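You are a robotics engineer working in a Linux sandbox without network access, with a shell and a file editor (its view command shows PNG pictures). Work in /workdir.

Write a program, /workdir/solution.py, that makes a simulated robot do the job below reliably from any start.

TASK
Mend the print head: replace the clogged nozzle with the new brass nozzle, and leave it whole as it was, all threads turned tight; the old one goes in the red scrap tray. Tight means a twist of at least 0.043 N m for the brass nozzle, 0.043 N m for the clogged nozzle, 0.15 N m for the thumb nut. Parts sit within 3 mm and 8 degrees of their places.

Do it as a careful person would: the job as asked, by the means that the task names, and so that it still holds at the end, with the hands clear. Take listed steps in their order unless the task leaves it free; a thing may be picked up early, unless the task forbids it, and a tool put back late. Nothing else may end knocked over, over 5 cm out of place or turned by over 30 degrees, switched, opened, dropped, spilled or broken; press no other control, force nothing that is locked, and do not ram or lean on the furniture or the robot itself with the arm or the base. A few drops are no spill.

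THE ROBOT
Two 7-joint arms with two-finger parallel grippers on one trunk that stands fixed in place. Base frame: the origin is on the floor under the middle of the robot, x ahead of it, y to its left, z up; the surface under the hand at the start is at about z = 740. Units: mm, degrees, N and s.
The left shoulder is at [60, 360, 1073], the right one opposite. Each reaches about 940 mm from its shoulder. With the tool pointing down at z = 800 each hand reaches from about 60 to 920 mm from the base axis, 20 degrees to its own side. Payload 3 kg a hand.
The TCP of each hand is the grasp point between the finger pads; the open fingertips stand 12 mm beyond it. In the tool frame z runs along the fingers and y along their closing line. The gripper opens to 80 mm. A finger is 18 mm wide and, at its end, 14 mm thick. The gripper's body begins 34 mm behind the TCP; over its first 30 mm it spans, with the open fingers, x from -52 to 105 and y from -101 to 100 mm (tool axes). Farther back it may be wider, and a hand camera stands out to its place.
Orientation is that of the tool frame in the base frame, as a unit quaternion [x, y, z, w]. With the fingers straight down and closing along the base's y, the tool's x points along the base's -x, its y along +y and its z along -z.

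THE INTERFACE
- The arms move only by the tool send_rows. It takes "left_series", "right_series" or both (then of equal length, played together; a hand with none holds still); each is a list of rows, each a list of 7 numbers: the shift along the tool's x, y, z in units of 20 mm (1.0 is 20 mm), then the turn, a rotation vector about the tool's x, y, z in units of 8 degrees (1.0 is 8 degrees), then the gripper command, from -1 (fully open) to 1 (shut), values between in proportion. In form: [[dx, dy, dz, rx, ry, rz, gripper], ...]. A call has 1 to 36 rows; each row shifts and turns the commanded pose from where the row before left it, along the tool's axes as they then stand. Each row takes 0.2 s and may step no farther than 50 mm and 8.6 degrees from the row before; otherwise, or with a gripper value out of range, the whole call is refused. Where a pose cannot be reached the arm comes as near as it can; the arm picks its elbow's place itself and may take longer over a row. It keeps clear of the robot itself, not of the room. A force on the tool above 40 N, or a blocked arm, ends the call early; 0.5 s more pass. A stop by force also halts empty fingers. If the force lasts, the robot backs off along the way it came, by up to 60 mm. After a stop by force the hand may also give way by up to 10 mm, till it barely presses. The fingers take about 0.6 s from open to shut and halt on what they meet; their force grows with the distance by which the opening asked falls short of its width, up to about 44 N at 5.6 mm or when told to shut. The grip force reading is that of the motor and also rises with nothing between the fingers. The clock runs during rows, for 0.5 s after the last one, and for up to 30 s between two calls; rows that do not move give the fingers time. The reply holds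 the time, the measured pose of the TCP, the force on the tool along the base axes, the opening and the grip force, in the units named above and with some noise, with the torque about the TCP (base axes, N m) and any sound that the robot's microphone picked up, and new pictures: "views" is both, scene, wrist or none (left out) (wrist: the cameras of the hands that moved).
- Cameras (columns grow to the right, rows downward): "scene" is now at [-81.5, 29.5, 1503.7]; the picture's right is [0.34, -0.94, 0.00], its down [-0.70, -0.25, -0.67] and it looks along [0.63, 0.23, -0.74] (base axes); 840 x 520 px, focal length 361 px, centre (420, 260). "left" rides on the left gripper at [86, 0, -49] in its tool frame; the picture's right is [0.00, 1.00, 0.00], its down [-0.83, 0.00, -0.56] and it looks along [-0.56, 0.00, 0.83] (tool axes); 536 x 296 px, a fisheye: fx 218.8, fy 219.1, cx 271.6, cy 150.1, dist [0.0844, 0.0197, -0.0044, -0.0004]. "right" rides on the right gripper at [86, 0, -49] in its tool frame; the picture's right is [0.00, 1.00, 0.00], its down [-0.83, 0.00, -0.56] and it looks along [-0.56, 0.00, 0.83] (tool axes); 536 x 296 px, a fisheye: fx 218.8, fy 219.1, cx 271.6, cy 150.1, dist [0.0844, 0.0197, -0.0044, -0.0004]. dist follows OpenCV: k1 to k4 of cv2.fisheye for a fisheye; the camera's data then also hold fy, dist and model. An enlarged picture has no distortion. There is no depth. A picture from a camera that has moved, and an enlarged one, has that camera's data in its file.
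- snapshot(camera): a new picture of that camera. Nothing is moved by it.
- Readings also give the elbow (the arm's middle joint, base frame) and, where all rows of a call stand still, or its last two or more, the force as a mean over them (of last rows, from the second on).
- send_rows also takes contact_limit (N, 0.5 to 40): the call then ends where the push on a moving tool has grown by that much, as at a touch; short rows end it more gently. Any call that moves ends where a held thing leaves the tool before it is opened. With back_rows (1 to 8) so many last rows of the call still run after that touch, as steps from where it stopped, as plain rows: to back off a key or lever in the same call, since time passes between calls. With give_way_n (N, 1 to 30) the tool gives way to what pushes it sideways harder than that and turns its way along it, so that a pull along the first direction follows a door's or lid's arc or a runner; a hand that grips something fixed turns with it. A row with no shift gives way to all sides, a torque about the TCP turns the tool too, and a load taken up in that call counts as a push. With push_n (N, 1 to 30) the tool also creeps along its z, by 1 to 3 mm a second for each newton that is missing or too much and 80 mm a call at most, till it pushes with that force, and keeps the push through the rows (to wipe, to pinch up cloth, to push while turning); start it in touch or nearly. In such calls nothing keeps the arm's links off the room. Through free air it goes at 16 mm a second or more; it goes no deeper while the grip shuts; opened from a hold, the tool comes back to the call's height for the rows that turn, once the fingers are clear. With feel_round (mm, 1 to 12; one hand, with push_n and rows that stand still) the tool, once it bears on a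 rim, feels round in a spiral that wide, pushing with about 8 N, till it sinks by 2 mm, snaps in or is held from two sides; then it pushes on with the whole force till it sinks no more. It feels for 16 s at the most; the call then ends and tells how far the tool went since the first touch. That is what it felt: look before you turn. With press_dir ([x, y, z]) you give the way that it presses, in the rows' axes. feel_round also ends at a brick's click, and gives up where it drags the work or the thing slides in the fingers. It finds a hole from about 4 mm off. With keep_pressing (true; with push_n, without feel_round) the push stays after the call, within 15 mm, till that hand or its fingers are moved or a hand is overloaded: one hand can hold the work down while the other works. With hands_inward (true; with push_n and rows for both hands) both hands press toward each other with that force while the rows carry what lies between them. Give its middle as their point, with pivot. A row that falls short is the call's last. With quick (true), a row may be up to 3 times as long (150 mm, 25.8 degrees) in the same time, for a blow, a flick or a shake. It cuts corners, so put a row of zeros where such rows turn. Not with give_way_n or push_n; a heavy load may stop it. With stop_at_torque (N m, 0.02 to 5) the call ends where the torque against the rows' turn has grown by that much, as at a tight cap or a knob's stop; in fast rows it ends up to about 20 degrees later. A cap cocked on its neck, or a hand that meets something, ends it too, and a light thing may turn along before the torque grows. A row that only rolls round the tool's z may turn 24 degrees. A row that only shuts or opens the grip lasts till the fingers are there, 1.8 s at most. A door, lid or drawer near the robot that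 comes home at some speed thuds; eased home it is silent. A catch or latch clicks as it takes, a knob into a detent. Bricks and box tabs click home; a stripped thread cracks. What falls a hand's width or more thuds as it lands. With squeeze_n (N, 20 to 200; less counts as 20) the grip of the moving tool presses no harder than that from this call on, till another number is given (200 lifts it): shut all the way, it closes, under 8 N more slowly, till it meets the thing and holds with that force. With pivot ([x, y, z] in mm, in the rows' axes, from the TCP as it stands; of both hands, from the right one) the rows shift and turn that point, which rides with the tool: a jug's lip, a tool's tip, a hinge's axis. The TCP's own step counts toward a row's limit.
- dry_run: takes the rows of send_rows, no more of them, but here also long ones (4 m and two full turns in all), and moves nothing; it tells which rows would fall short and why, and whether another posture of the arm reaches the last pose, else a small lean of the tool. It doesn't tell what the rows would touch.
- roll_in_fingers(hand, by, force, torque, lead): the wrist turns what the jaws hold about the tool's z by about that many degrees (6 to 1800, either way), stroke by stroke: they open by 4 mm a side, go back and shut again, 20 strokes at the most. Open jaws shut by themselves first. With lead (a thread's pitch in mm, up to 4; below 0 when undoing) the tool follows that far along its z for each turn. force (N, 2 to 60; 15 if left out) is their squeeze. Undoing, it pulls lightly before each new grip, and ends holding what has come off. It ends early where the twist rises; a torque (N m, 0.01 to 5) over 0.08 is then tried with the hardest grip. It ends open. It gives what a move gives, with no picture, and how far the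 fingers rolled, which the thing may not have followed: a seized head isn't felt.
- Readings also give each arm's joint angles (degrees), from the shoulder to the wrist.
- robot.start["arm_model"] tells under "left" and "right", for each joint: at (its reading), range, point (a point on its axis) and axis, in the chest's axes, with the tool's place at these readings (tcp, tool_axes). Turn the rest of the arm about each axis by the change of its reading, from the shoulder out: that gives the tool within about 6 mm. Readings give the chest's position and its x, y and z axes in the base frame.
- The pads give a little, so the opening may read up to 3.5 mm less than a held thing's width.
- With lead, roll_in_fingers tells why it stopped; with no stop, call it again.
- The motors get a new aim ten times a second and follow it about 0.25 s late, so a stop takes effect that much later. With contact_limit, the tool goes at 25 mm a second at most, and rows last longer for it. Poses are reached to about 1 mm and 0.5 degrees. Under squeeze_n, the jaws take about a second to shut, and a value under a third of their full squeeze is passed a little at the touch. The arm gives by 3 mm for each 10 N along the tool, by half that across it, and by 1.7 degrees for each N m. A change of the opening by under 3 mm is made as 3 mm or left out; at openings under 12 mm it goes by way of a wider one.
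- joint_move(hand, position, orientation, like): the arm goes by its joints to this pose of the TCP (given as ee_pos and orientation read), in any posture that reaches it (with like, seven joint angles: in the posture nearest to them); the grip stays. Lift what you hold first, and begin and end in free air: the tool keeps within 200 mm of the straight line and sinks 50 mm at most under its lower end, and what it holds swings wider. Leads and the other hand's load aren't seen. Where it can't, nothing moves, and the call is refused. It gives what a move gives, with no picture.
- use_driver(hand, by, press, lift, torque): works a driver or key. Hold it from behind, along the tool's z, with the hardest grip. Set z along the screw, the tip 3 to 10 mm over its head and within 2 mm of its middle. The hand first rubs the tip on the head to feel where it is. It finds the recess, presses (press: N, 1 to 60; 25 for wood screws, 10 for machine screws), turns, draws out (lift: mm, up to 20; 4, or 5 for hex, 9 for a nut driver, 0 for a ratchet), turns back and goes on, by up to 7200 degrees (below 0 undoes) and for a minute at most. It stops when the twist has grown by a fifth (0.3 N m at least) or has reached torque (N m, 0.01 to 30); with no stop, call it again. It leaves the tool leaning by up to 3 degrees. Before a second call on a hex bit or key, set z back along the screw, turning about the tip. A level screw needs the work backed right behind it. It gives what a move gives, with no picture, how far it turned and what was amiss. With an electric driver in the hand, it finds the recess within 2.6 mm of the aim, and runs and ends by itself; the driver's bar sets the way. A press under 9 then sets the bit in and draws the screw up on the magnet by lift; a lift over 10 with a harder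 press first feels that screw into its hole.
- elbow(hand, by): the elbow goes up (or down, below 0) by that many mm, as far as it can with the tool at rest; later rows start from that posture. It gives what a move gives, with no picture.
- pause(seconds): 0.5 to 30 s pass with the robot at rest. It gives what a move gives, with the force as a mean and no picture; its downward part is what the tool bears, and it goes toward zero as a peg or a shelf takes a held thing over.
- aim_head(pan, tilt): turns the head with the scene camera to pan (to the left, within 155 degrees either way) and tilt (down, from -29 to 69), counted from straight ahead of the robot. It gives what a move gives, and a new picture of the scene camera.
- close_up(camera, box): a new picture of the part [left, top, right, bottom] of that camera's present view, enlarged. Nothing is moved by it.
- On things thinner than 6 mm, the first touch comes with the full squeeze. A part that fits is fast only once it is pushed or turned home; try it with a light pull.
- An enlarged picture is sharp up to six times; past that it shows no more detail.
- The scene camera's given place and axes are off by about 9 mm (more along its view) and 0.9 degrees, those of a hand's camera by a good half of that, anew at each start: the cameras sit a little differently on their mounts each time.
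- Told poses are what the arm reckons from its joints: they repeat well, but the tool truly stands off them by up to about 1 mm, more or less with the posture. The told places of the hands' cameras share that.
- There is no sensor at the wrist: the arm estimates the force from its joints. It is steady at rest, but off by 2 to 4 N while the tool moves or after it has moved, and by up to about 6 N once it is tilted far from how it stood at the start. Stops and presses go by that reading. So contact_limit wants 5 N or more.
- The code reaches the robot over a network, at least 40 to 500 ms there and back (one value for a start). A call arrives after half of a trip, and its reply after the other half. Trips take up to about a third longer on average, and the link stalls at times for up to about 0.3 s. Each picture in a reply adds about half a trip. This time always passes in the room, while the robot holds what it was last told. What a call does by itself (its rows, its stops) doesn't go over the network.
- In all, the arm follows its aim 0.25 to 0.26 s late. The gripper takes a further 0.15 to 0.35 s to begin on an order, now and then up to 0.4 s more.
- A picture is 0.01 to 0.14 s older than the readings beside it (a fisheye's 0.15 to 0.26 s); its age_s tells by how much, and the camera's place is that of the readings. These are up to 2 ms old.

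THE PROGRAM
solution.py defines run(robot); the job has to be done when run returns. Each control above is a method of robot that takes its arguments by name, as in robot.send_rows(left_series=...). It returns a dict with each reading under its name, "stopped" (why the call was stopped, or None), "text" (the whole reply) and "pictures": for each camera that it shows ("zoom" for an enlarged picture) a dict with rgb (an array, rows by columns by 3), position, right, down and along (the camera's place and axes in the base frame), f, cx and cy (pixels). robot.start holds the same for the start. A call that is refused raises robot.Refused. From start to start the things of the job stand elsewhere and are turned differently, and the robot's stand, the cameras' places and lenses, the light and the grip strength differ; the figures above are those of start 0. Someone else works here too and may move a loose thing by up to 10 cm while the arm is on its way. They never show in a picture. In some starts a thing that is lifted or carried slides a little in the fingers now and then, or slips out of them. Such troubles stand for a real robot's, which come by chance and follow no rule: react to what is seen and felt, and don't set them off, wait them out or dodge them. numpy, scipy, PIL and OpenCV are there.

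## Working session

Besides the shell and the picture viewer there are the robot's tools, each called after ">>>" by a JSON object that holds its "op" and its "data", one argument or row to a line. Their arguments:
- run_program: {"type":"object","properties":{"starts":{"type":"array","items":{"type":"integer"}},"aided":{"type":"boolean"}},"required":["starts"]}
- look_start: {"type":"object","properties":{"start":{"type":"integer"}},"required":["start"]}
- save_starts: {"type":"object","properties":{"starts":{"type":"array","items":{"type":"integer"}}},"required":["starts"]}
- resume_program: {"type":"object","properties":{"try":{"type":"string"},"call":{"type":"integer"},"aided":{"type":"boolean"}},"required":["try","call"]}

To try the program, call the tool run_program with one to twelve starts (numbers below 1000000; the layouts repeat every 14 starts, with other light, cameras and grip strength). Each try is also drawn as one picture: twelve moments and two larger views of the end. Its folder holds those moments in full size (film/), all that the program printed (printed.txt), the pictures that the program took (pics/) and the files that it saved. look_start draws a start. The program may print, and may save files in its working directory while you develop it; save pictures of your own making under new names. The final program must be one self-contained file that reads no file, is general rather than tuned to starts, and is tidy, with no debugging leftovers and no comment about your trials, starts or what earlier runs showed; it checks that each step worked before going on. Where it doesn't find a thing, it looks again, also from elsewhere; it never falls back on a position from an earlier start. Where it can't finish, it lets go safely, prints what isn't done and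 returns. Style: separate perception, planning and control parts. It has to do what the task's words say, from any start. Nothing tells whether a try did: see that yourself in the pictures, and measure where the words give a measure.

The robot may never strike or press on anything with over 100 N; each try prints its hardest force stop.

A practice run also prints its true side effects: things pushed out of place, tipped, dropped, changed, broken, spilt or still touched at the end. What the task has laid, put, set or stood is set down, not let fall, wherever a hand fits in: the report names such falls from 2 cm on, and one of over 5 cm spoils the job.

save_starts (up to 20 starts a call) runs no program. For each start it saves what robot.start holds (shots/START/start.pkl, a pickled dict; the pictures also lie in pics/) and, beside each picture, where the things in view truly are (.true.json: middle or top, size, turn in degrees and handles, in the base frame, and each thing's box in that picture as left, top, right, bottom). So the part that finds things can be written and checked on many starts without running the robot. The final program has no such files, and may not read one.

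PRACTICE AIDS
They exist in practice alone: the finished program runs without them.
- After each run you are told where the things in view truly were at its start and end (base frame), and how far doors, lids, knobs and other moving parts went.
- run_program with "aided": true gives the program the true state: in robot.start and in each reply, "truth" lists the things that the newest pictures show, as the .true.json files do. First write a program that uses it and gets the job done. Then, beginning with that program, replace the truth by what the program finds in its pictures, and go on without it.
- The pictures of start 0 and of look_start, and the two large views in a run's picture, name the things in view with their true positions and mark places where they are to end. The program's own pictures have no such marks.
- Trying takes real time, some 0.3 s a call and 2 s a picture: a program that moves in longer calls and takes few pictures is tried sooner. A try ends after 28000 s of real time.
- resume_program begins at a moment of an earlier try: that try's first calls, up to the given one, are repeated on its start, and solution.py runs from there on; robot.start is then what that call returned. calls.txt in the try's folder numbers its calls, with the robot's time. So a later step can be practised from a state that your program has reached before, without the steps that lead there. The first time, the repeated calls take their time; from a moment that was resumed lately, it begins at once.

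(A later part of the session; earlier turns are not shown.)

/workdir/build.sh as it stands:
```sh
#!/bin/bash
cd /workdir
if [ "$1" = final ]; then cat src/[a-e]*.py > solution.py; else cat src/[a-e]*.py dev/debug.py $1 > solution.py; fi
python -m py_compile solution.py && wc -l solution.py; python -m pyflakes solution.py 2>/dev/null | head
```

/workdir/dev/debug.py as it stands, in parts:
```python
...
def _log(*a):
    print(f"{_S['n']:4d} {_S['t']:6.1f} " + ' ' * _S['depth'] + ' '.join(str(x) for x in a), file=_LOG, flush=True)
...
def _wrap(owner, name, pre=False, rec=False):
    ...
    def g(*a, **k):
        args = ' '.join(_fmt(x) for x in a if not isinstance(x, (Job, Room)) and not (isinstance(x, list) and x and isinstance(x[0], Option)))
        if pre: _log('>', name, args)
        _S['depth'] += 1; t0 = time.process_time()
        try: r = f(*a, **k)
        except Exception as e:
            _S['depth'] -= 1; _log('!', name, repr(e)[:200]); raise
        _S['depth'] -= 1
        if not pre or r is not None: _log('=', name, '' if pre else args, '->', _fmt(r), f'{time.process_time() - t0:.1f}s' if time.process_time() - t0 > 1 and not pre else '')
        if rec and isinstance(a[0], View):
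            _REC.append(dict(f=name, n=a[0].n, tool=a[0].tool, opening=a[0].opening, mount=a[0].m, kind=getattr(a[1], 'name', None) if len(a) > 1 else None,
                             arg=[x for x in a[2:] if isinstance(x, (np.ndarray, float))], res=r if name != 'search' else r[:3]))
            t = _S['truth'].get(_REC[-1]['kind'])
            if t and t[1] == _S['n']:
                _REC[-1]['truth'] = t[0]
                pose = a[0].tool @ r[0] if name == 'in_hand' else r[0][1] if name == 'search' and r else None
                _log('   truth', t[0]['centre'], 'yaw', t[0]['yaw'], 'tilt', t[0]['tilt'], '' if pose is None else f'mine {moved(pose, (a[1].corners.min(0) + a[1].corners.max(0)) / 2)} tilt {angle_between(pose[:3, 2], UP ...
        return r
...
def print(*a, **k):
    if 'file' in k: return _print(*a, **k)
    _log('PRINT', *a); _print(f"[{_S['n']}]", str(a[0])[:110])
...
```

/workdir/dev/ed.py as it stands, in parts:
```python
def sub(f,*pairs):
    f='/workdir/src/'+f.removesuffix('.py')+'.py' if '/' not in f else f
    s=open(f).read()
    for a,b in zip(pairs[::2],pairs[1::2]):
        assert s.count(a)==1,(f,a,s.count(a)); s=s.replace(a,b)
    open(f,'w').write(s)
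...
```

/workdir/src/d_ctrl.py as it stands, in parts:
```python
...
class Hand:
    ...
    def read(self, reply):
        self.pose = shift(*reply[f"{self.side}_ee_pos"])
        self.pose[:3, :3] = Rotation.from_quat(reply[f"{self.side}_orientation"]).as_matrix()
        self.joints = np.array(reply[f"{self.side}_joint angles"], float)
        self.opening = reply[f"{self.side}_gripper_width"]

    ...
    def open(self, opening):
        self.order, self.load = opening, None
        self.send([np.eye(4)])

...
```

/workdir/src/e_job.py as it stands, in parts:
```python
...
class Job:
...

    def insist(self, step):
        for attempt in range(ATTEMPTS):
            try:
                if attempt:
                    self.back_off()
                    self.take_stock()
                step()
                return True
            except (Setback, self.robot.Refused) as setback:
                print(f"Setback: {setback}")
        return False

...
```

>>> {"op": "run_program", "data": {
  "starts": [56,63,57,69],
  "aided": true
}}

```text
start 56: the program ran to its end; ended at 1174 s after 483 calls; force stops 0; side effects: none; picture: runs/036_start56/film.png
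truly, at the start (base frame, mm): fan duct middle [680.0, 103.0, 846.0], turned -90.0 degrees; brass nozzle middle [575.0, 117.0, 746.0], turned -143.0 degrees; silicone sock middle [680.0, 100.0, 840.0], turned -90.0 degrees; thumb nut middle [680.0, 148.0, 852.0], turned -90.0 degrees; red scrap tray top [669.0, 293.0, 744.0], turned -59.0 degrees; leaflet middle [874.0, 108.0, 873.0], turned -90.0 degrees; red scrap tray middle [669.0, 293.0, 751.0], turned -59.0 degrees
truly, at the end (base frame, mm): fan duct middle [680.0, 103.0, 846.0], turned -90.0 degrees; brass nozzle middle [680.0, 100.0, 839.0], turned -83.0 degrees; thumb nut middle [680.0, 148.0, 852.0], turned 30.0 degrees; clogged nozzle middle [667.0, 292.0, 751.0], turned 119.0 degrees; red scrap tray top [669.0, 293.0, 744.0], turned -59.0 degrees
[483] The print head is mended.
calls 483 time 1173.7 cpu 41

start 63: the program ran to its end; ended at 1115 s after 425 calls; force stops 0; side effects: none; picture: runs/036_start63/film.png
truly, at the start (base frame, mm): fan duct middle [680.0, 3.0, 846.0], turned -90.0 degrees; brass nozzle middle [652.0, -235.0, 746.0], turned 96.0 degrees; silicone sock middle [680.0, 0.0, 840.0], turned -90.0 degrees; thumb nut middle [680.0, 48.0, 852.0], turned -90.0 degrees; red scrap tray top [704.0, 260.0, 744.0], turned -89.0 degrees; red scrap tray middle [704.0, 260.0, 751.0], turned -89.0 degrees
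truly, at the end (base frame, mm): fan duct middle [680.0, 3.0, 846.0], turned -90.0 degrees; brass nozzle middle [680.0, 0.0, 839.0], turned -121.0 degrees; silicone sock middle [680.0, 0.0, 840.0], turned -85.0 degrees; thumb nut middle [680.0, 48.0, 852.0], turned 49.0 degrees; clogged nozzle middle [704.0, 262.0, 751.0], turned 119.0 degrees; red scrap tray top [705.0, 260.0, 744.0], turned -89.0 degrees
[425] The print head is mended.
calls 425 time 1115.0 cpu 29

start 57: the program ran to its end; ended at 1235 s after 451 calls; force stops 0; side effects: none; picture: runs/036_start57/film.png
truly, at the start (base frame, mm): fan duct middle [680.0, 53.0, 846.0], turned -90.0 degrees; brass nozzle middle [580.0, -33.0, 746.0], turned -104.0 degrees; thumb nut middle [680.0, 98.0, 852.0], turned -90.0 degrees; red scrap tray top [746.0, 204.0, 744.0], turned 170.0 degrees; red scrap tray middle [746.0, 204.0, 751.0], turned 170.0 degrees
truly, at the end (base frame, mm): fan duct middle [680.0, 53.0, 846.0], turned -90.0 degrees; brass nozzle middle [680.0, 50.0, 839.0], turned 144.0 degrees; thumb nut middle [680.0, 98.0, 852.0], turned 60.0 degrees; clogged nozzle middle [749.0, 208.0, 751.0], turned 150.0 degrees; red scrap tray top [747.0, 204.0, 744.0], turned 170.0 degrees
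[451] The print head is mended.
calls 451 time 1235.1 cpu 35

start 69: the program ran to its end; ended at 1092 s after 405 calls; force stops 0; side effects: none; picture: runs/036_start69/film.png
truly, at the start (base frame, mm): fan duct middle [680.0, 3.0, 846.0], turned -90.0 degrees; brass nozzle middle [588.0, -166.0, 746.0], turned 137.0 degrees; silicone sock middle [680.0, 0.0, 840.0], turned -90.0 degrees; thumb nut middle [680.0, 48.0, 852.0], turned -90.0 degrees; red scrap tray top [629.0, 159.0, 744.0], turned 44.0 degrees; red scrap tray middle [629.0, 159.0, 751.0], turned 44.0 degrees; leaflet middle [870.0, 63.0, 873.0], turned -101.0 degrees
truly, at the end (base frame, mm): fan duct middle [680.0, 3.0, 846.0], turned -90.0 degrees; brass nozzle middle [680.0, 0.0, 839.0], turned -164.0 degrees; thumb nut middle [680.0, 48.0, 852.0], turned 53.0 degrees; clogged nozzle middle [630.0, 161.0, 751.0], turned -59.0 degrees; red scrap tray top [628.0, 159.0, 744.0], turned 44.0 degrees
[405] The print head is mended.
calls 405 time 1091.9 cpu 20
```

View /workdir/runs/036_start56/film.png

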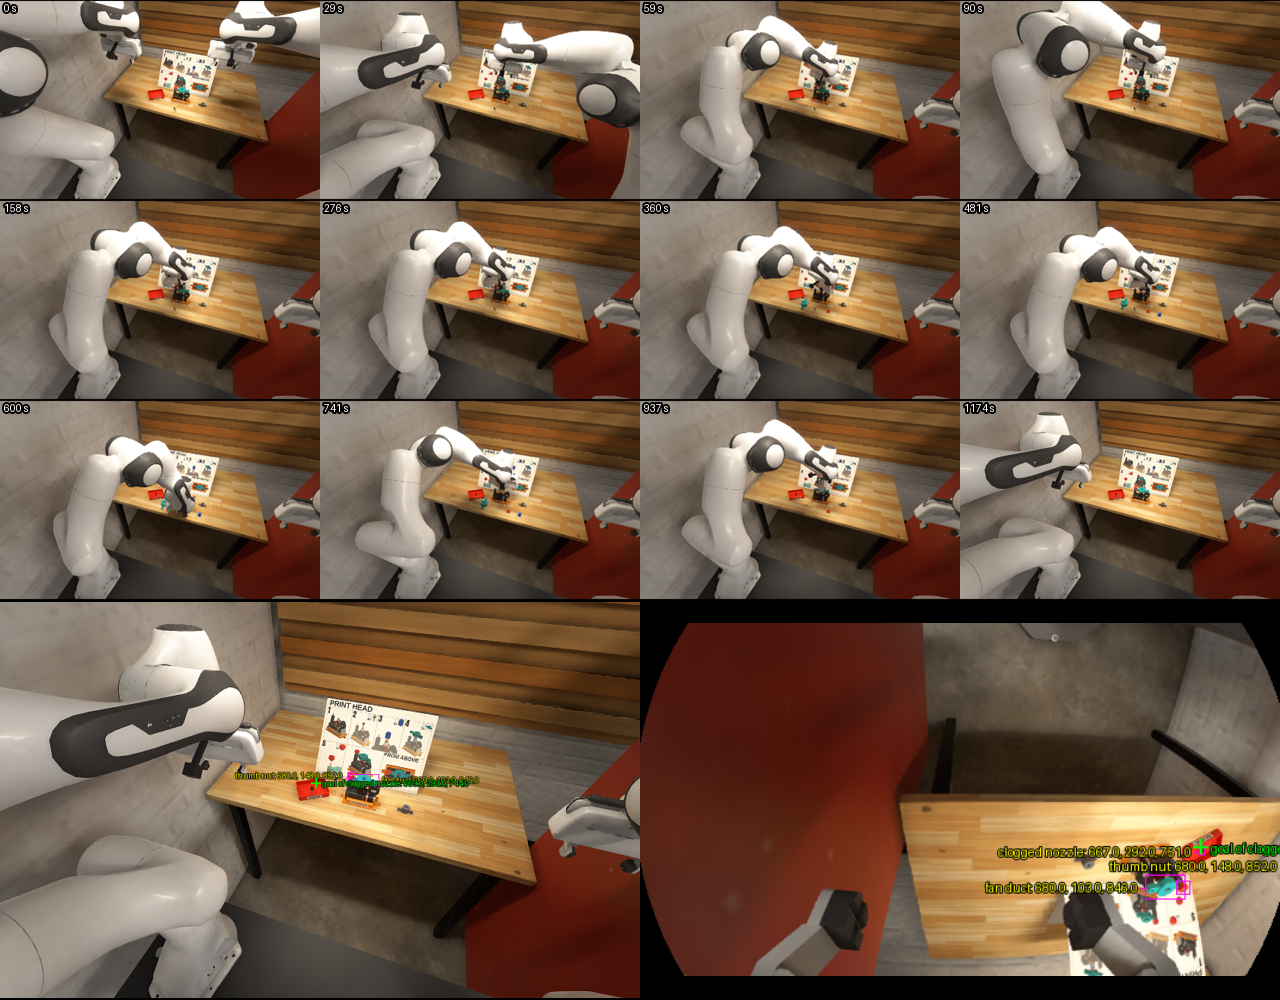

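```bash
cd /workdir && for r in runs/036_*; do echo $r; grep -E "roll|PRINT" $r/trace.txt | cut -c1-260 | tail -22; done | head -120; cat dev/ed.py dev/tr.sh dev/mkres.py
```

```text
runs/036_start56
  88  245.7   . roll l 0 {'by': -360, 'lead': -0.8, 'force': 26} [680.1 148.4 869.5] s-150 l0 w 38.6 F [ 1.6  1.9 -0.5] [ 22  33  -4 103   4  44  46]  {'fingers rolled': -360.0, 'strokes': 3}
  92  275.8   . roll l 0 {'by': -360, 'lead': -0.8, 'force': 26} [679.5 148.2 869. ] s-150 l-0 w 38.6 F [ 0.9  1.9 -0.2] [ 22  33  -3 103   2  44  47]  {'fingers rolled': -360.0, 'strokes': 3}
  97  291.1   . roll l 0 {'by': -360, 'lead': -0.8, 'force': 26} [679.6 148.5 874.2] s-71 l-0 w 24.5 F [ 0.4  0.4 -1. ] [ 38  34 -21 103  17  46 118] it has come off its thread and is still held {'fingers rolled': -260.0, 'strokes': 2}
 169  422.0   . roll l 0 {'by': -360, 'lead': -0.8, 'force': 26} [680.6 100.8 856.9] s-151 l0 w 19.8 F [ 1.3  0.5 -0.4] [27 37 -5 98  4 45 49]  {'fingers rolled': -360.0, 'strokes': 3}
 173  451.6   . roll l 0 {'by': -360, 'lead': -0.8, 'force': 26} [679.8 100.4 857. ] s-151 l-0 w 19.8 F [ 1.3  0.8 -1.5] [26 37 -4 99  3 45 50]  {'fingers rolled': -360.0, 'strokes': 3}
 176  480.9   . roll l 0 {'by': -360, 'lead': -0.8, 'force': 26} [680.3 100.6 857.4] s-151 l0 w 19.8 F [-1.2 -0.3  1. ] [25 37 -3 98  3 45 50]  {'fingers rolled': -360.0, 'strokes': 3}
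 180  510.8   . roll l 0 {'by': -360, 'lead': -0.8, 'force': 26} [680.  100.3 856.9] s-151 l-0 w 20.1 F [ 1.3  0.8 -1. ] [25 37 -3 98  2 45 50]  {'fingers rolled': -360.0, 'strokes': 3}
 185  526.3   . roll l 0 {'by': -360, 'lead': -0.8, 'force': 26} [680.6 100.6 861.5] s-81 l-0 w 12.2 F [ 1.1  0.5 -2. ] [ 37  38 -16  98  13  47 113] it has come off its thread and is still held {'fingers rolled': -250.0, 'strokes': 2}
 312  741.2   . roll l 0 {'by': 360, 'lead': 0.8, 'force': 26, 'torque': 0.06} [680.7 100.7 858.9] s1 l-0 w 19.8 F [ 1.3  0.2 -0.3] [ -12   45   40   97  -36   52 -136]  {'fingers rolled': 360.0, 'strokes': 5}
 318  767.3   . roll l 0 {'by': 360, 'lead': 0.8, 'force': 26, 'torque': 0.06} [680.  100.5 857.2] s1 l-0 w 19.8 F [ 0.7  0.2 -1.6] [  -9   44   38   97  -33   51 -137]  {'fingers rolled': 360.0, 'strokes': 3}
 321  790.8   . roll l 0 {'by': 360, 'lead': 0.8, 'force': 26, 'torque': 0.06} [681.1 100.3 857.2] s1 l0 w 19.8 F [ 1.3 -1.1 -0.1] [  -8   43   35   97  -32   50 -138]  {'fingers rolled': 360.0, 'strokes': 3}
 326  824.2   . roll l 0 {'by': 360, 'lead': 0.8, 'force': 26, 'torque': 0.06} [680.1 100.1 855.7] s57 l0 w 20.3 F [ 0.4  0.5 -1.3] [  1  40  25  97 -22  48 -87] the twist at the wrist rose to the torque asked for {'fingers rolled': 315.0, 'strokes': 4}
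 332  842.6   . roll l 0 {'by': 360, 'lead': 0.8, 'force': 26, 'torque': 0.06} [679.9 100.4 856.9] s177 l0 w 19.8 F [ 1.  -0.8 -0.8] [20 37  3 98 -2 45 21] the twist at the wrist rose to the torque asked for {'fingers rolled': 1.0, 'strokes': 2}
 445 1002.7   . roll l 0 {'by': 360, 'lead': 0.8, 'force': 26, 'torque': 0.23} [680.4 148.5 873.6] s15 l-0 w 38.4 F [-0.1  0.3  0.2] [  -9   37   32  102  -25   48 -131]  {'fingers rolled': 360.0, 'strokes': 3}
 450 1028.3   . roll l 0 {'by': 360, 'lead': 0.8, 'force': 26, 'torque': 0.23} [679.9 148.4 872.3] s0 l-0 w 38.4 F [ 0.3  0.1 -0.1] [ -11   38   34  102  -28   49 -144]  {'fingers rolled': 360.0, 'strokes': 3}
 452 1051.9   . roll l 0 {'by': 360, 'lead': 0.8, 'force': 26, 'torque': 0.23} [680.2 148.4 871.6] s-0 l-0 w 38.4 F [0.4 0.  1.6] [ -11   38   34  102  -28   49 -144]  {'fingers rolled': 360.0, 'strokes': 3}
 458 1078.4   . roll l 0 {'by': 360, 'lead': 0.8, 'force': 26, 'torque': 0.23} [679.7 148.5 871.6] s0 l0 w 38.2 F [-0.6  0.9 -0.6] [ -12   38   34  102  -28   48 -144]  {'fingers rolled': 360.0, 'strokes': 3}
 460 1101.9   . roll l 0 {'by': 360, 'lead': 0.8, 'force': 26, 'torque': 0.23} [680.3 148.5 871.3] s-0 l0 w 38.2 F [ 0.7 -0.7 -0.2] [ -12   38   34  102  -28   48 -144]  {'fingers rolled': 360.0, 'strokes': 3}
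 466 1128.1   . roll l 0 {'by': 360, 'lead': 0.8, 'force': 26, 'torque': 0.23} [679.9 148.5 869.3] s-0 l0 w 38.4 F [ 1.9 -1.  -0.5] [ -12   38   34  102  -28   48 -144]  {'fingers rolled': 360.0, 'strokes': 3}
 468 1144.9   . roll l 0 {'by': 360, 'lead': 0.8, 'force': 26, 'torque': 0.23} [679.6 149.  869.4] s149 l-0 w 38.0 F [ 1.  -0.2  1. ] [ 12  33   8 103  -6  44  -8] the twist at the wrist rose to the torque asked for {'fingers rolled': 11.0, 'strokes': 2}
 473 1161.0   . roll l 0 {'by': 360, 'lead': 0.8, 'force': 26, 'torque': 0.23} [679.7 148.5 869.8] s-169 l-0 w 38.2 F [ 0.3 -0.7 -0.8] [ 19  33   0 103   0  44  30] the twist at the wrist rose to the torque asked for {'fingers rolled': 1.0, 'strokes': 2}
 483 1173.7 PRINT The print head is mended.
runs/036_start57
  75  242.3   . roll l 0 {'by': -360, 'lead': -0.8, 'force': 26} [679.9  97.6 867.9] s-150 l0 w 38.4 F [ 0.3 -0.6  1.1] [26 36 -4 99  4 46 51]  {'fingers rolled': -360.0, 'strokes': 3}
  78  272.1   . roll l 0 {'by': -360, 'lead': -0.8, 'force': 26} [679.   97.2 868.5] s-150 l-0 w 38.4 F [-0.1 -0.4  1.1] [26 36 -3 99  3 46 52]  {'fingers rolled': -360.0, 'strokes': 3}
  84  289.6   . roll l 0 {'by': -360, 'lead': -0.8, 'force': 26} [679.7  98.1 874.1] s-80 l0 w 24.5 F [0.4 0.2 1.6] [ 37  36 -16  98  13  47 115] it has come off its thread and is still held {'fingers rolled': -250.0, 'strokes': 2}
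 146  427.3   . roll l 0 {'by': -360, 'lead': -0.8, 'force': 26} [679.1  49.4 856.6] s-150 l-0 w 19.7 F [ 0.7 -1.1 -0.2] [29 40 -3 92  2 48 56]  {'fingers rolled': -360.0, 'strokes': 3}
 151  459.1   . roll l 0 {'by': -360, 'lead': -0.8, 'force': 26} [680.1  49.7 855.7] s-150 l-0 w 20.2 F [-2.5 -3.2  2.4] [30 40 -4 92  3 48 55]  {'fingers rolled': -360.0, 'strokes': 3}
 154  489.0   . roll l 0 {'by': -360, 'lead': -0.8, 'force': 26} [679.6  49.5 855.8] s-150 l0 w 20.2 F [ 0.3 -0.5  0.6] [30 40 -5 92  4 48 54]  {'fingers rolled': -360.0, 'strokes': 3}
 158  519.6   . roll l 0 {'by': -360, 'lead': -0.8, 'force': 26} [679.6  49.4 856. ] s-150 l0 w 19.9 F [-0.4 -0.5  1.7] [30 40 -4 92  3 48 55]  {'fingers rolled': -360.0, 'strokes': 3}
 163  536.3   . roll l 0 {'by': -360, 'lead': -0.8, 'force': 26} [679.3  49.4 861.3] s-81 l-0 w 12.0 F [ 0.1 -1.3  0.1] [ 43  42 -20  92  17  50 116] it has come off its thread and is still held {'fingers rolled': -250.0, 'strokes': 2}
 246  702.3   . roll l 0 {'by': 360, 'lead': 0.8, 'force': 26, 'torque': 0.06} [679.   49.4 858.4] s16 l-0 w 19.7 F [1.  0.7 0.1] [   7   43   24   92  -21   50 -125]  {'fingers rolled': 360.0, 'strokes': 3}
 252  729.2   . roll l 0 {'by': 360, 'lead': 0.8, 'force': 26, 'torque': 0.06} [679.7  49.4 856.9] s1 l-0 w 19.7 F [-0.1  0.2  1.5] [   2   45   29   91  -26   51 -138]  {'fingers rolled': 360.0, 'strokes': 3}
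 254  753.3   . roll l 0 {'by': 360, 'lead': 0.8, 'force': 26, 'torque': 0.06} [679.9  49.4 856.6] s1 l-0 w 19.7 F [-0.3  1.  -0.1] [   1   45   31   91  -28   52 -137]  {'fingers rolled': 360.0, 'strokes': 3}
 259  787.0   . roll l 0 {'by': 360, 'lead': 0.8, 'force': 26, 'torque': 0.06} [679.5  49.2 856.3] s63 l-1 w 19.7 F [-0.3 -0.6 -0.4] [  8  42  22  92 -18  49 -80] the twist at the wrist rose to the torque asked for {'fingers rolled': 315.0, 'strokes': 4}
 263  804.0   . roll l 0 {'by': 360, 'lead': 0.8, 'force': 26, 'torque': 0.06} [679.6  49.4 855.8] s-179 l0 w 19.7 F [ 0.6 -0.3  3.3] [27 40  0 92  0 47 28] the twist at the wrist rose to the torque asked for {'fingers rolled': 2.0, 'strokes': 2}
 415 1058.6   . roll l 0 {'by': 360, 'lead': 0.8, 'force': 26, 'torque': 0.23} [679.9  97.5 871.9] s16 l0 w 37.9 F [0.5 0.1 1.5] [  -4   40   31   98  -26   50 -126]  {'fingers rolled': 360.0, 'strokes': 3}
 418 1082.9   . roll l 0 {'by': 360, 'lead': 0.8, 'force': 26, 'torque': 0.23} [680.   97.2 871. ] s0 l0 w 38.2 F [ 1.2 -2.4  0.4] [  -6   41   34   97  -29   50 -140]  {'fingers rolled': 360.0, 'strokes': 3}
 424 1110.6   . roll l 0 {'by': 360, 'lead': 0.8, 'force': 26, 'torque': 0.23} [679.5  97.4 870.3] s0 l0 w 38.2 F [-0.2 -0.6  2.3] [  -6   41   34   97  -29   50 -140]  {'fingers rolled': 360.0, 'strokes': 3}
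 426 1134.1   . roll l 0 {'by': 360, 'lead': 0.8, 'force': 26, 'torque': 0.23} [679.7  97.3 869.2] s0 l-0 w 38.2 F [0.8 1.1 0.2] [  -6   41   34   97  -29   50 -140]  {'fingers rolled': 360.0, 'strokes': 3}
 432 1161.8   . roll l 0 {'by': 360, 'lead': 0.8, 'force': 26, 'torque': 0.23} [679.3  97.3 869.6] s0 l0 w 38.2 F [ 0.8 -2.1  1. ] [  -6   41   34   97  -29   50 -140]  {'fingers rolled': 360.0, 'strokes': 3}
 437 1188.4   . roll l 0 {'by': 360, 'lead': 0.8, 'force': 26, 'torque': 0.23} [679.1  97.2 867.8] s1 l0 w 38.2 F [ 0.  -0.1  4. ] [  -6   41   34   97  -29   51 -139]  {'fingers rolled': 360.0, 'strokes': 3}
 439 1205.2   . roll l 0 {'by': 360, 'lead': 0.8, 'force': 26, 'torque': 0.23} [678.9  97.4 867.5] s159 l0 w 38.2 F [-1.8 -1.2  1.9] [18 36  6 98 -5 46  5] the twist at the wrist rose to the torque asked for {'fingers rolled': 12.0, 'strokes': 2}
 441 1219.2   . roll l 0 {'by': 360, 'lead': 0.8, 'force': 26, 'torque': 0.23} [679.2  97.2 867.6] s-177 l0 w 38.2 F [-1.4  0.9  1.3] [22 36  1 98 -1 46 27] the twist at the wrist rose to the torque asked for {'fingers rolled': 2.0, 'strokes': 2}
 451 1235.1 PRINT The print head is mended.
runs/036_start63
  80  231.3   . roll l 0 {'by': -360, 'lead': -0.8, 'force': 26} [679.8  47.6 868.2] s-151 l-0 w 38.6 F [-0.3  0.  -1.1] [31 39 -5 92  4 48 54]  {'fingers rolled': -360.0, 'strokes': 3}
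  86  263.0   . roll l 0 {'by': -360, 'lead': -0.8, 'force': 26} [680.1  47.9 869.2] s-151 l0 w 38.6 F [-1.1 -1.  -1.2] [30 39 -3 92  3 48 54]  {'fingers rolled': -360.0, 'strokes': 3}
  92  279.3   . roll l 0 {'by': -360, 'lead': -0.8, 'force': 26} [679.8  47.8 873.9] s-81 l0 w 24.6 F [-0.5  0.5 -2.1] [ 43  40 -19  92  16  51 116] it has come off its thread and is still held {'fingers rolled': -250.0, 'strokes': 2}
 161  409.0   . roll l 0 {'by': -360, 'lead': -0.8, 'force': 26} [679.4  -0.2 856.6] s-165 l-0 w 19.7 F [-0.3 -0.9 -1.1] [32 44 -3 85  2 51 44]  {'fingers rolled': -360.0, 'strokes': 3}
 163  436.7   . roll l 0 {'by': -360, 'lead': -0.8, 'force': 26} [679.3  -0.4 856.8] s-150 l0 w 19.7 F [ 0.4  0.2 -0.4] [34 44 -4 85  4 51 58]  {'fingers rolled': -360.0, 'strokes': 3}
 167  466.4   . roll l 0 {'by': -360, 'lead': -0.8, 'force': 26} [679.3  -0.7 856.7] s-150 l0 w 20.0 F [ 0.2 -0.4 -0.1] [33 44 -4 85  4 51 58]  {'fingers rolled': -360.0, 'strokes': 3}
 172  496.6   . roll l 0 {'by': -360, 'lead': -0.8, 'force': 26} [680.7   0.1 857. ] s-150 l-0 w 20.0 F [-1.8 -0.6 -1.2] [33 44 -3 85  3 51 59]  {'fingers rolled': -360.0, 'strokes': 3}
 176  511.2   . roll l 0 {'by': -360, 'lead': -0.8, 'force': 26} [679.8   0.5 860.4] s-90 l-0 w 11.9 F [ 0.9 -0.7  0. ] [ 41  45 -14  85  13  52 113] it has come off its thread and is still held {'fingers rolled': -240.0, 'strokes': 2}
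 252  663.4   . roll l 0 {'by': 360, 'lead': 0.8, 'force': 26, 'torque': 0.06} [679.7  -0.4 858.6] s0 l-0 w 19.7 F [ 0.4 -0.2  0.4] [   4   50   35   84  -32   56 -133]  {'fingers rolled': 360.0, 'strokes': 3}
 256  688.3   . roll l 0 {'by': 360, 'lead': 0.8, 'force': 26, 'torque': 0.06} [679.7  -0.  858.1] s-15 l0 w 19.7 F [ 0.4  0.8 -0.1] [   3   51   36   84  -33   56 -148]  {'fingers rolled': 360.0, 'strokes': 3}
 261  723.0   . roll l 0 {'by': 360, 'lead': 0.8, 'force': 26, 'torque': 0.06} [680.1  -0.3 857. ] s-14 l0 w 19.7 F [-0.9  0.4 -0.3] [   4   50   35   84  -32   56 -147]  {'fingers rolled': 360.0, 'strokes': 5}
 263  753.6   . roll l 0 {'by': 360, 'lead': 0.8, 'force': 26, 'torque': 0.06} [679.9  -0.2 856. ] s46 l0 w 19.7 F [-1.1 -1.  -0.8] [ 11  47  24  84 -22  53 -92] the twist at the wrist rose to the torque asked for {'fingers rolled': 312.0, 'strokes': 4}
 267  770.3   . roll l 0 {'by': 360, 'lead': 0.8, 'force': 26, 'torque': 0.06} [679.3  -0.4 856.4] s180 l0 w 19.7 F [-0.4 -1.  -0.9] [30 44  1 85  0 51 30] the twist at the wrist rose to the torque asked for {'fingers rolled': 2.0, 'strokes': 2}
 381  935.1   . roll l 0 {'by': 360, 'lead': 0.8, 'force': 26, 'torque': 0.23} [680.2  48.  872.8] s15 l-0 w 38.1 F [-0.2  0.4  0.5] [   1   44   31   91  -27   53 -124]  {'fingers rolled': 360.0, 'strokes': 3}
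 385  959.8   . roll l 0 {'by': 360, 'lead': 0.8, 'force': 26, 'torque': 0.23} [679.6  47.8 872.7] s-0 l0 w 38.1 F [-1.1 -0.2 -0.1] [  -1   44   34   91  -29   53 -137]  {'fingers rolled': 360.0, 'strokes': 3}
 391  986.2   . roll l 0 {'by': 360, 'lead': 0.8, 'force': 26, 'torque': 0.23} [679.2  47.5 871.2] s0 l0 w 38.1 F [ 0.7 -0.8  1.1] [   0   44   33   91  -29   53 -137]  {'fingers rolled': 360.0, 'strokes': 3}
 396 1011.8   . roll l 0 {'by': 360, 'lead': 0.8, 'force': 26, 'torque': 0.23} [680.   47.7 870.3] s1 l0 w 38.1 F [0.4 0.8 0.1] [   0   45   33   91  -29   54 -136]  {'fingers rolled': 360.0, 'strokes': 3}
 402 1038.2   . roll l 0 {'by': 360, 'lead': 0.8, 'force': 26, 'torque': 0.23} [680.1  47.8 869.5] s1 l0 w 38.1 F [ 0.5 -0.3  0.7] [   0   45   33   91  -29   53 -136]  {'fingers rolled': 360.0, 'strokes': 3}
 408 1064.6   . roll l 0 {'by': 360, 'lead': 0.8, 'force': 26, 'torque': 0.23} [679.6  47.8 868.8] s1 l0 w 38.1 F [-0.4 -1.7  0.5] [   0   45   33   91  -29   53 -136]  {'fingers rolled': 360.0, 'strokes': 3}
 410 1081.3   . roll l 0 {'by': 360, 'lead': 0.8, 'force': 26, 'torque': 0.23} [680.1  47.8 869.6] s154 l-0 w 38.1 F [-0.4  1.   0.9] [22 39  6 92 -5 49  3] the twist at the wrist rose to the torque asked for {'fingers rolled': 12.0, 'strokes': 2}
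 414 1100.0   . roll l 0 {'by': 360, 'lead': 0.8, 'force': 26, 'torque': 0.23} [680.3  47.8 869. ] s-164 l-0 w 38.1 F [ 0.4 -0.6 -0.6] [28 39 -1 92  1 49 42] the twist at the wrist rose to the torque asked for {'fingers rolled': 32.0, 'strokes': 2}
 425 1115.0 PRINT The print head is mended.
runs/036_start69
  71  204.3   . roll l 0 {'by': -360, 'lead': -0.8, 'force': 26} [679.8  47.7 868.8] s-150 l-0 w 38.4 F [ 0.6  0.3 -1.1] [30 39 -4 93  4 48 55]  {'fingers rolled': -360.0, 'strokes': 3}
  77  237.2   . roll l 0 {'by': -360, 'lead': -0.8, 'force': 26} [679.4  47.6 869.6] s-150 l0 w 38.4 F [ 1.1  0.9 -0.7] [29 39 -3 93  3 48 55]  {'fingers rolled': -360.0, 'strokes': 3}
  83  269.6   . roll l 0 {'by': -360, 'lead': -0.8, 'force': 26} [679.6  47.6 869.7] s-150 l0 w 38.4 F [ 0.3 -0.4 -1.8] [29 39 -3 92  2 50 55]  {'fingers rolled': -360.0, 'strokes': 3}
  89  286.4   . roll l 0 {'by': -360, 'lead': -0.8, 'force': 26} [679.7  47.2 873.3] s-90 l0 w 24.6 F [ 0.   1.6 -1. ] [ 38  40 -14  92  12  50 110] it has come off its thread and is still held {'fingers rolled': -240.0, 'strokes': 2}
 168  439.0   . roll l 0 {'by': -360, 'lead': -0.8, 'force': 26} [680.2  -0.2 856.5] s-165 l0 w 19.8 F [ 0.5  0.4 -1.3] [30 44  0 85  1 51 45]  {'fingers rolled': -360.0, 'strokes': 3}
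 170  467.9   . roll l 0 {'by': -360, 'lead': -0.8, 'force': 26} [679.5  -0.1 857.2] s-165 l0 w 19.8 F [ 0.4 -1.3 -0.4] [30 44  0 85  1 51 45]  {'fingers rolled': -360.0, 'strokes': 3}
 174  498.4   . roll l 0 {'by': -360, 'lead': -0.8, 'force': 26} [680.4  -0.1 857.1] s-165 l-0 w 19.8 F [-0.3 -0.3 -1.5] [30 44  0 85  0 51 45]  {'fingers rolled': -360.0, 'strokes': 3}
 179  527.5   . roll l 0 {'by': -360, 'lead': -0.8, 'force': 26} [679.6  -0.3 861.1] s-165 l0 w 12.2 F [-0.3 -0.4 -2.3] [31 44 -1 85  0 51 45] it has come off its thread and is still held {'fingers rolled': -360.0, 'strokes': 3}
 246  651.1   . roll l 0 {'by': 360, 'lead': 0.8, 'force': 26, 'torque': 0.06} [679.5  -0.4 858.2] s1 l0 w 19.8 F [-0.5 -0.7 -1.9] [   8   48   29   85  -26   54 -135]  {'fingers rolled': 360.0, 'strokes': 3}
 251  677.2   . roll l 0 {'by': 360, 'lead': 0.8, 'force': 26, 'torque': 0.06} [679.   -0.3 857.2] s1 l0 w 19.8 F [-0.4 -1.1 -2.5] [   7   49   30   84  -28   55 -134]  {'fingers rolled': 360.0, 'strokes': 3}
 255  701.8   . roll l 0 {'by': 360, 'lead': 0.8, 'force': 26, 'torque': 0.06} [679.7  -0.4 856.6] s-14 l0 w 19.8 F [ 1.  -0.4 -0.5] [   4   50   33   84  -31   55 -147]  {'fingers rolled': 360.0, 'strokes': 3}
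 261  736.1   . roll l 0 {'by': 360, 'lead': 0.8, 'force': 26, 'torque': 0.06} [679.4  -0.7 855.6] s50 l-0 w 19.8 F [ 0.   0.9 -0.3] [ 12  47  23  84 -21  53 -89] the twist at the wrist rose to the torque asked for {'fingers rolled': 311.0, 'strokes': 4}
 265  753.0   . roll l 0 {'by': 360, 'lead': 0.8, 'force': 26, 'torque': 0.06} [679.8  -0.6 856.3] s158 l0 w 19.8 F [ 0.1 -0.4 -1.4] [27 44  4 85 -4 51 10] the twist at the wrist rose to the torque asked for {'fingers rolled': 2.0, 'strokes': 2}
 361  911.1   . roll l 0 {'by': 360, 'lead': 0.8, 'force': 26, 'torque': 0.23} [679.8  47.7 873.2] s15 l0 w 38.1 F [ 0.1 -0.2 -2.2] [   1   44   31   91  -27   53 -123]  {'fingers rolled': 360.0, 'strokes': 3}
 363  934.6   . roll l 0 {'by': 360, 'lead': 0.8, 'force': 26, 'torque': 0.23} [680.1  47.8 871.9] s0 l0 w 38.1 F [ 0.3  0.9 -1.3] [   0   44   33   91  -29   53 -136]  {'fingers rolled': 360.0, 'strokes': 3}
 369  962.5   . roll l 0 {'by': 360, 'lead': 0.8, 'force': 26, 'torque': 0.23} [679.7  47.6 870.3] s0 l-0 w 38.1 F [-0.5 -0.3 -1.4] [   0   45   33   91  -29   54 -136]  {'fingers rolled': 360.0, 'strokes': 3}
 373  987.7   . roll l 0 {'by': 360, 'lead': 0.8, 'force': 26, 'torque': 0.23} [680.1  47.6 869.6] s1 l0 w 38.1 F [ 0.3 -0.5  0.1] [   0   44   33   91  -29   53 -136]  {'fingers rolled': 360.0, 'strokes': 3}
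 379 1014.7   . roll l 0 {'by': 360, 'lead': 0.8, 'force': 26, 'torque': 0.23} [679.6  47.7 869.9] s1 l-0 w 38.1 F [ 0.6 -1.  -0.2] [   0   45   33   91  -29   54 -136]  {'fingers rolled': 360.0, 'strokes': 3}
 381 1038.2   . roll l 0 {'by': 360, 'lead': 0.8, 'force': 26, 'torque': 0.23} [680.6  47.6 869.5] s1 l-0 w 38.1 F [-0.7 -0.8 -0.4] [   0   45   33   90  -29   54 -136]  {'fingers rolled': 360.0, 'strokes': 3}
 387 1058.4   . roll l 0 {'by': 360, 'lead': 0.8, 'force': 26, 'torque': 0.23} [679.8  47.3 868.3] s155 l-0 w 38.1 F [-0.6  0.4 -0.2] [22 39  6 92 -5 48  5] the twist at the wrist rose to the torque asked for {'fingers rolled': 11.0, 'strokes': 2}
 392 1075.3   . roll l 0 {'by': 360, 'lead': 0.8, 'force': 26, 'torque': 0.23} [679.7  47.9 869.4] s172 l0 w 38.1 F [ 1.2 -0.3 -2.1] [24 39  3 92 -2 49 20] the twist at the wrist rose to the torque asked for {'fingers rolled': 2.0, 'strokes': 2}
 405 1091.9 PRINT The print head is mended.
def sub(f,*pairs):
    f='/workdir/src/'+f.removesuffix('.py')+'.py' if '/' not in f else f
    s=open(f).read()
    for a,b in zip(pairs[::2],pairs[1::2]):
        assert s.count(a)==1,(f,a,s.count(a)); s=s.replace(a,b)
    open(f,'w').write(s)
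def swap(f,start,end,new):
    f='/workdir/src/'+f.removesuffix('.py')+'.py' if '/' not in f else f
    s=open(f).read(); assert s.count(start)==1,(start,s.count(start)); i=s.index(start); j=s.index(end,i+1) if end else len(s)
    open(f,'w').write(s[:i]+new+s[j:])
#!/bin/bash
# tr.sh run from to [a]: compact trace
f=/workdir/runs/$1/trace.txt
if [ "$4" = a ]; then g='^$'; else g=' \. send\|= choose\|> locate\|   truth'; fi
awk -v a=$2 -v b=$3 '$1>=a && $1<=b' $f | grep -v "$g" | sed -E "s/^ *([0-9]+) +[0-9.]+/\1/; s/\{'contact_limit': 6.0\}/CL/; s/the force on the tool changed by as much as was asked.*/TOUCH/; s/\[ +/[/g; s/([0-9.]) +([-0-9])/\1 \2/g; s/ +$//; s/ +\]/]/g; s/is_about \.\. 2//" | cut -c1-${W:-170}
"""mkres.py run dumpfile 'code' -> dev/res.py: resume harness"""
import sys,pickle,base64,zlib,numpy as np
run,dump,code=sys.argv[1:4]; s=int(run.split('start')[1])
d=pickle.load(open(f'/workdir/runs/{run}/{dump}','rb')); st=pickle.load(open(f'/workdir/runs/{run}/start.pkl','rb'))
import json
st['pictures']={}
for side in ('left','right'):
    p=json.load(open(f'/workdir/runs/{run}/pics/000_{side}.json')); p={k:np.array(v) if isinstance(v,list) else v for k,v in p.items()}; p['rgb']=np.zeros((296,536,3),'uint8'); st['pictures'][side]=p
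blob=base64.b64encode(zlib.compress(pickle.dumps((d,st)))).decode()
open('/workdir/dev/res.py','w').write(f'''
def _run(robot):
    import base64, zlib
    d, st = pickle.loads(zlib.decompress(base64.b64decode("{blob}")))
    now, robot.start = robot.start, st
    job = Job(robot); room = job.room; K = {{k.name: k for k in (NEW_NOZZLE, OLD_NOZZLE, NUT, SOCK, DUCT, TRAY, HOLDER, LEAFLET, HEAD)}}
    room.table = d['table']; room.places = {{K[a]: b for a, b in d['places'].items()}}; room.map = TableMap.__new__(TableMap); vars(room.map).update(d['map'])
    for h in job.hands:
        x = d['hands'][h.side]; h.read(now); h.mount = x['mount']; h.load = K.get(x['load']); h.held = x['held']; h.order = 0 if h.load else h.opening
    job.hands.sort(key=lambda h: list(d['hands']).index(h.side)); job.busy = min(job.hands, key=lambda h: length(at(h.pose) - at(room.places[HEAD])))
    {code}
''')
```

```bash
cd /workdir && for r in runs/02[4-9]_* runs/03*; do n=$(grep -c . $r/printed.txt); if grep -q "Setback\|Not done" $r/printed.txt; then echo "== $r: $(grep -v '^calls' $r/printed.txt | sed 's/Setback: //' | cut -c1-60 | tr '\n' ';' | cut -c1-420)"; fi; done; ls runs | wc -l; df -h /workdir | tail -1
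```

```text
== runs/024_start19: [233] the brass nozzle has not stayed on the print head;[242] no hand can get at the brass nozzle;[249] no hand can get at the brass nozzle;[254] no hand can get at the brass nozzle;[259] no hand can get at the brass nozzle;[263] no hand can get at the brass nozzle;[266] Not done: fit the brass nozzle; fit the silicone sock;;
== runs/024_start21: [243] the brass nozzle has not stayed on the print head;[248] no hand can get at the brass nozzle;[252] no hand can get at the brass nozzle;[256] no hand can get at the brass nozzle;[266] no hand can get at the brass nozzle;[274] no hand can get at the brass nozzle;[278] Not done: fit the brass nozzle; fit the silicone sock;;
== runs/024_start24: [213] the brass nozzle has slipped out of the fingers;[256] the brass nozzle has not stayed on the print head;[267] no hand can get at the brass nozzle;[275] no hand can get at the brass nozzle;[281] no hand can get at the brass nozzle;[287] no hand can get at the brass nozzle;[290] Not done: fit the brass nozzle; fit the silicone sock;;
== runs/024_start29: [262] the brass nozzle has not stayed on the print head;[749] the brass nozzle is not to be seen;[830] the brass nozzle is not to be seen;[920] the brass nozzle has not stayed on the print head;[1091] the brass nozzle is not to be seen;[1169] the brass nozzle is not to be seen;[1173] Not done: fit the brass nozzle; fit the silicone sock;
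== runs/024_start34: [240] the brass nozzle has not stayed on the print head;[330] the brass nozzle is not to be seen;[415] the brass nozzle is not to be seen;[494] the brass nozzle is not to be seen;[577] the brass nozzle is not to be seen;[658] the brass nozzle is not to be seen;[660] the left arm was stopped: stopped in row 2 (left hand);[661] the left arm was stopped: stopped in row 2 (left hand);[667] Not done: fit the brass nozzle;
== runs/024_start39: [275] the brass nozzle has not stayed on the print head;[337] the jaws have missed the brass nozzle;[393] the jaws have missed the brass nozzle;[450] the jaws have missed the brass nozzle;[543] the jaws have missed the brass nozzle;[609] the jaws have missed the brass nozzle;[615] Not done: fit the brass nozzle; fit the silicone sock;;
== runs/024_start9: [224] no hand can get at the brass nozzle;[230] no hand can get at the brass nozzle;[234] no hand can get at the brass nozzle;[242] no hand can get at the brass nozzle;[247] no hand can get at the brass nozzle;[255] no hand can get at the brass nozzle;[261] Not done: fit the brass nozzle; fit the silicone sock;;
== runs/025_start9: [13] no hand can get at the brass nozzle;[30] no hand can get at the brass nozzle;[42] no hand can get at the brass nozzle;[57] no hand can get at the brass nozzle;[70] no hand can get at the brass nozzle;[82] no hand can get at the brass nozzle;
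== runs/026_start45: [19] the hand's camera does not make out the print head;[23] the hand's camera does not make out the print head;[27] the hand's camera does not make out the print head;[31] the hand's camera does not make out the print head;[35] the hand's camera does not make out the print head;[38] the hand's camera does not make out the print head;[45] Not done: measure the print head; find the tray and the;
== runs/026_start49: [488] it found no way there; nothing moved;[522] The print head is mended.;
== runs/027_start9: [61] no hand can get at the brass nozzle;[249] the thing keeps changing its place;[392] the thing keeps changing its place;[528] the thing keeps changing its place;[656] the thing keeps changing its place;[788] the thing keeps changing its place;
== runs/028_start9: ;  File "solution.py", line 1478, in approach;    hand.travel(option);    ~~~~~~~~~~~^^^^^^^^;  File "solution.py", line 1143, in travel;    self.follow(poses);    ~~~~~~~~~~~^^^^^^^;  File "solution.py", line 1120, in follow;    raise Setback(f"the {self.side} arm was stopped: {stoppe;<run_path>.the right arm was stopped: stopped in row 26 (rig;;
== runs/029_start9: ^^^^^^^^;  File "solution.py", line 1731, in g;    try: r = f(*a, **k);             ~^^^^^^^^^;  File "solution.py", line 1503, in pick;    option = self.descend(hand, kind, partial(grips, self.ro;  File "solution.py", line 1731, in g;    try: r = f(*a, **k);             ~^^^^^^^^^;  File "solution.py", line 1496, in descend;    raise Setback(f"the hand meets something on its way down;<run_path>.the hand meets someth
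== runs/032_start54: [300] the hand meets something on its way down to the brass ;[313] the hand meets something on its way down to the brass ;[324] the hand meets something on its way down to the brass ;[331] the hand meets something on its way down to the brass ;[339] the hand meets something on its way down to the brass ;[347] the hand meets something on its way down to the brass ;[354] Not done: fit the brass nozzle; fit the silicone
== runs/032_start55: [38] the right camera does not make out its fingers;[62] the right camera does not make out its fingers;[85] the right camera does not make out its fingers;[113] the right camera does not make out its fingers;[141] the right camera does not make out its fingers;[166] the right camera does not make out its fingers;[169] Not done: measure the print head; find the tray and th;
== runs/033_start54: [49] the hand meets something on its way down to the brass n;[96] the hand meets something on its way down to the brass n;[149] the hand meets something on its way down to the brass ;[303] the brass nozzle is not to be seen;[350] the hand meets something on its way down to the brass ;[408] the hand meets something on its way down to the brass ;[415] Not done: fit the brass nozzle; fit the silicone sock;;
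== runs/034_start54: [209] the thumb nut has not stayed on the print head;[290] The print head is mended.;
== runs/035_start56: [51] the thumb nut is out of reach;[53] the thumb nut is out of reach;[55] the thumb nut is out of reach;[57] the thumb nut is out of reach;[59] the thumb nut is out of reach;[61] the thumb nut is out of reach;[68] Not done: take off the thumb nut; take off the fan duct;
== runs/035_start57: [374] the thumb nut has not come tight;[433] The print head is mended.;
== runs/035_start63: [143] the silicone sock has slipped out of the fingers;[385] the silicone sock does not come to lie in a way that l;[432] the silicone sock has slipped out of the fingers;[612] The print head is mended.;
98
/dev/vda        252G  4.5G   77G   6% /
```

```bash
cd /workdir && python - <<'E'
exec(open('dev/ed.py').read())
sub('e_job','''    def insist(self, step):
        for attempt''','''    def insist(self, step):
        """Try a step till it works. Whatever goes wrong in it, the hands must not be left in the work."""
        for attempt''',
'''            except (Setback, self.robot.Refused) as setback:
                print(f"Setback: {setback}")''','''            except Exception as setback:
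                print(f"Setback: {setback!s}" if isinstance(setback, Setback) else f"Setback: {setback!r}")''')
E
cat >> dev/debug.py <<'E'
E
python - <<'E'
s=open('/workdir/dev/debug.py').read()
s=s.replace("_S['depth'] -= 1; _log('!', name, repr(e)[:200]); raise","_S['depth'] -= 1; _log('!', name, repr(e)[:200], '' if isinstance(e, Setback) else traceback.format_exc()[-400:]); raise")
open('/workdir/dev/debug.py','w').write(s)
E
./build.sh
```

```text
1887 solution.py
```

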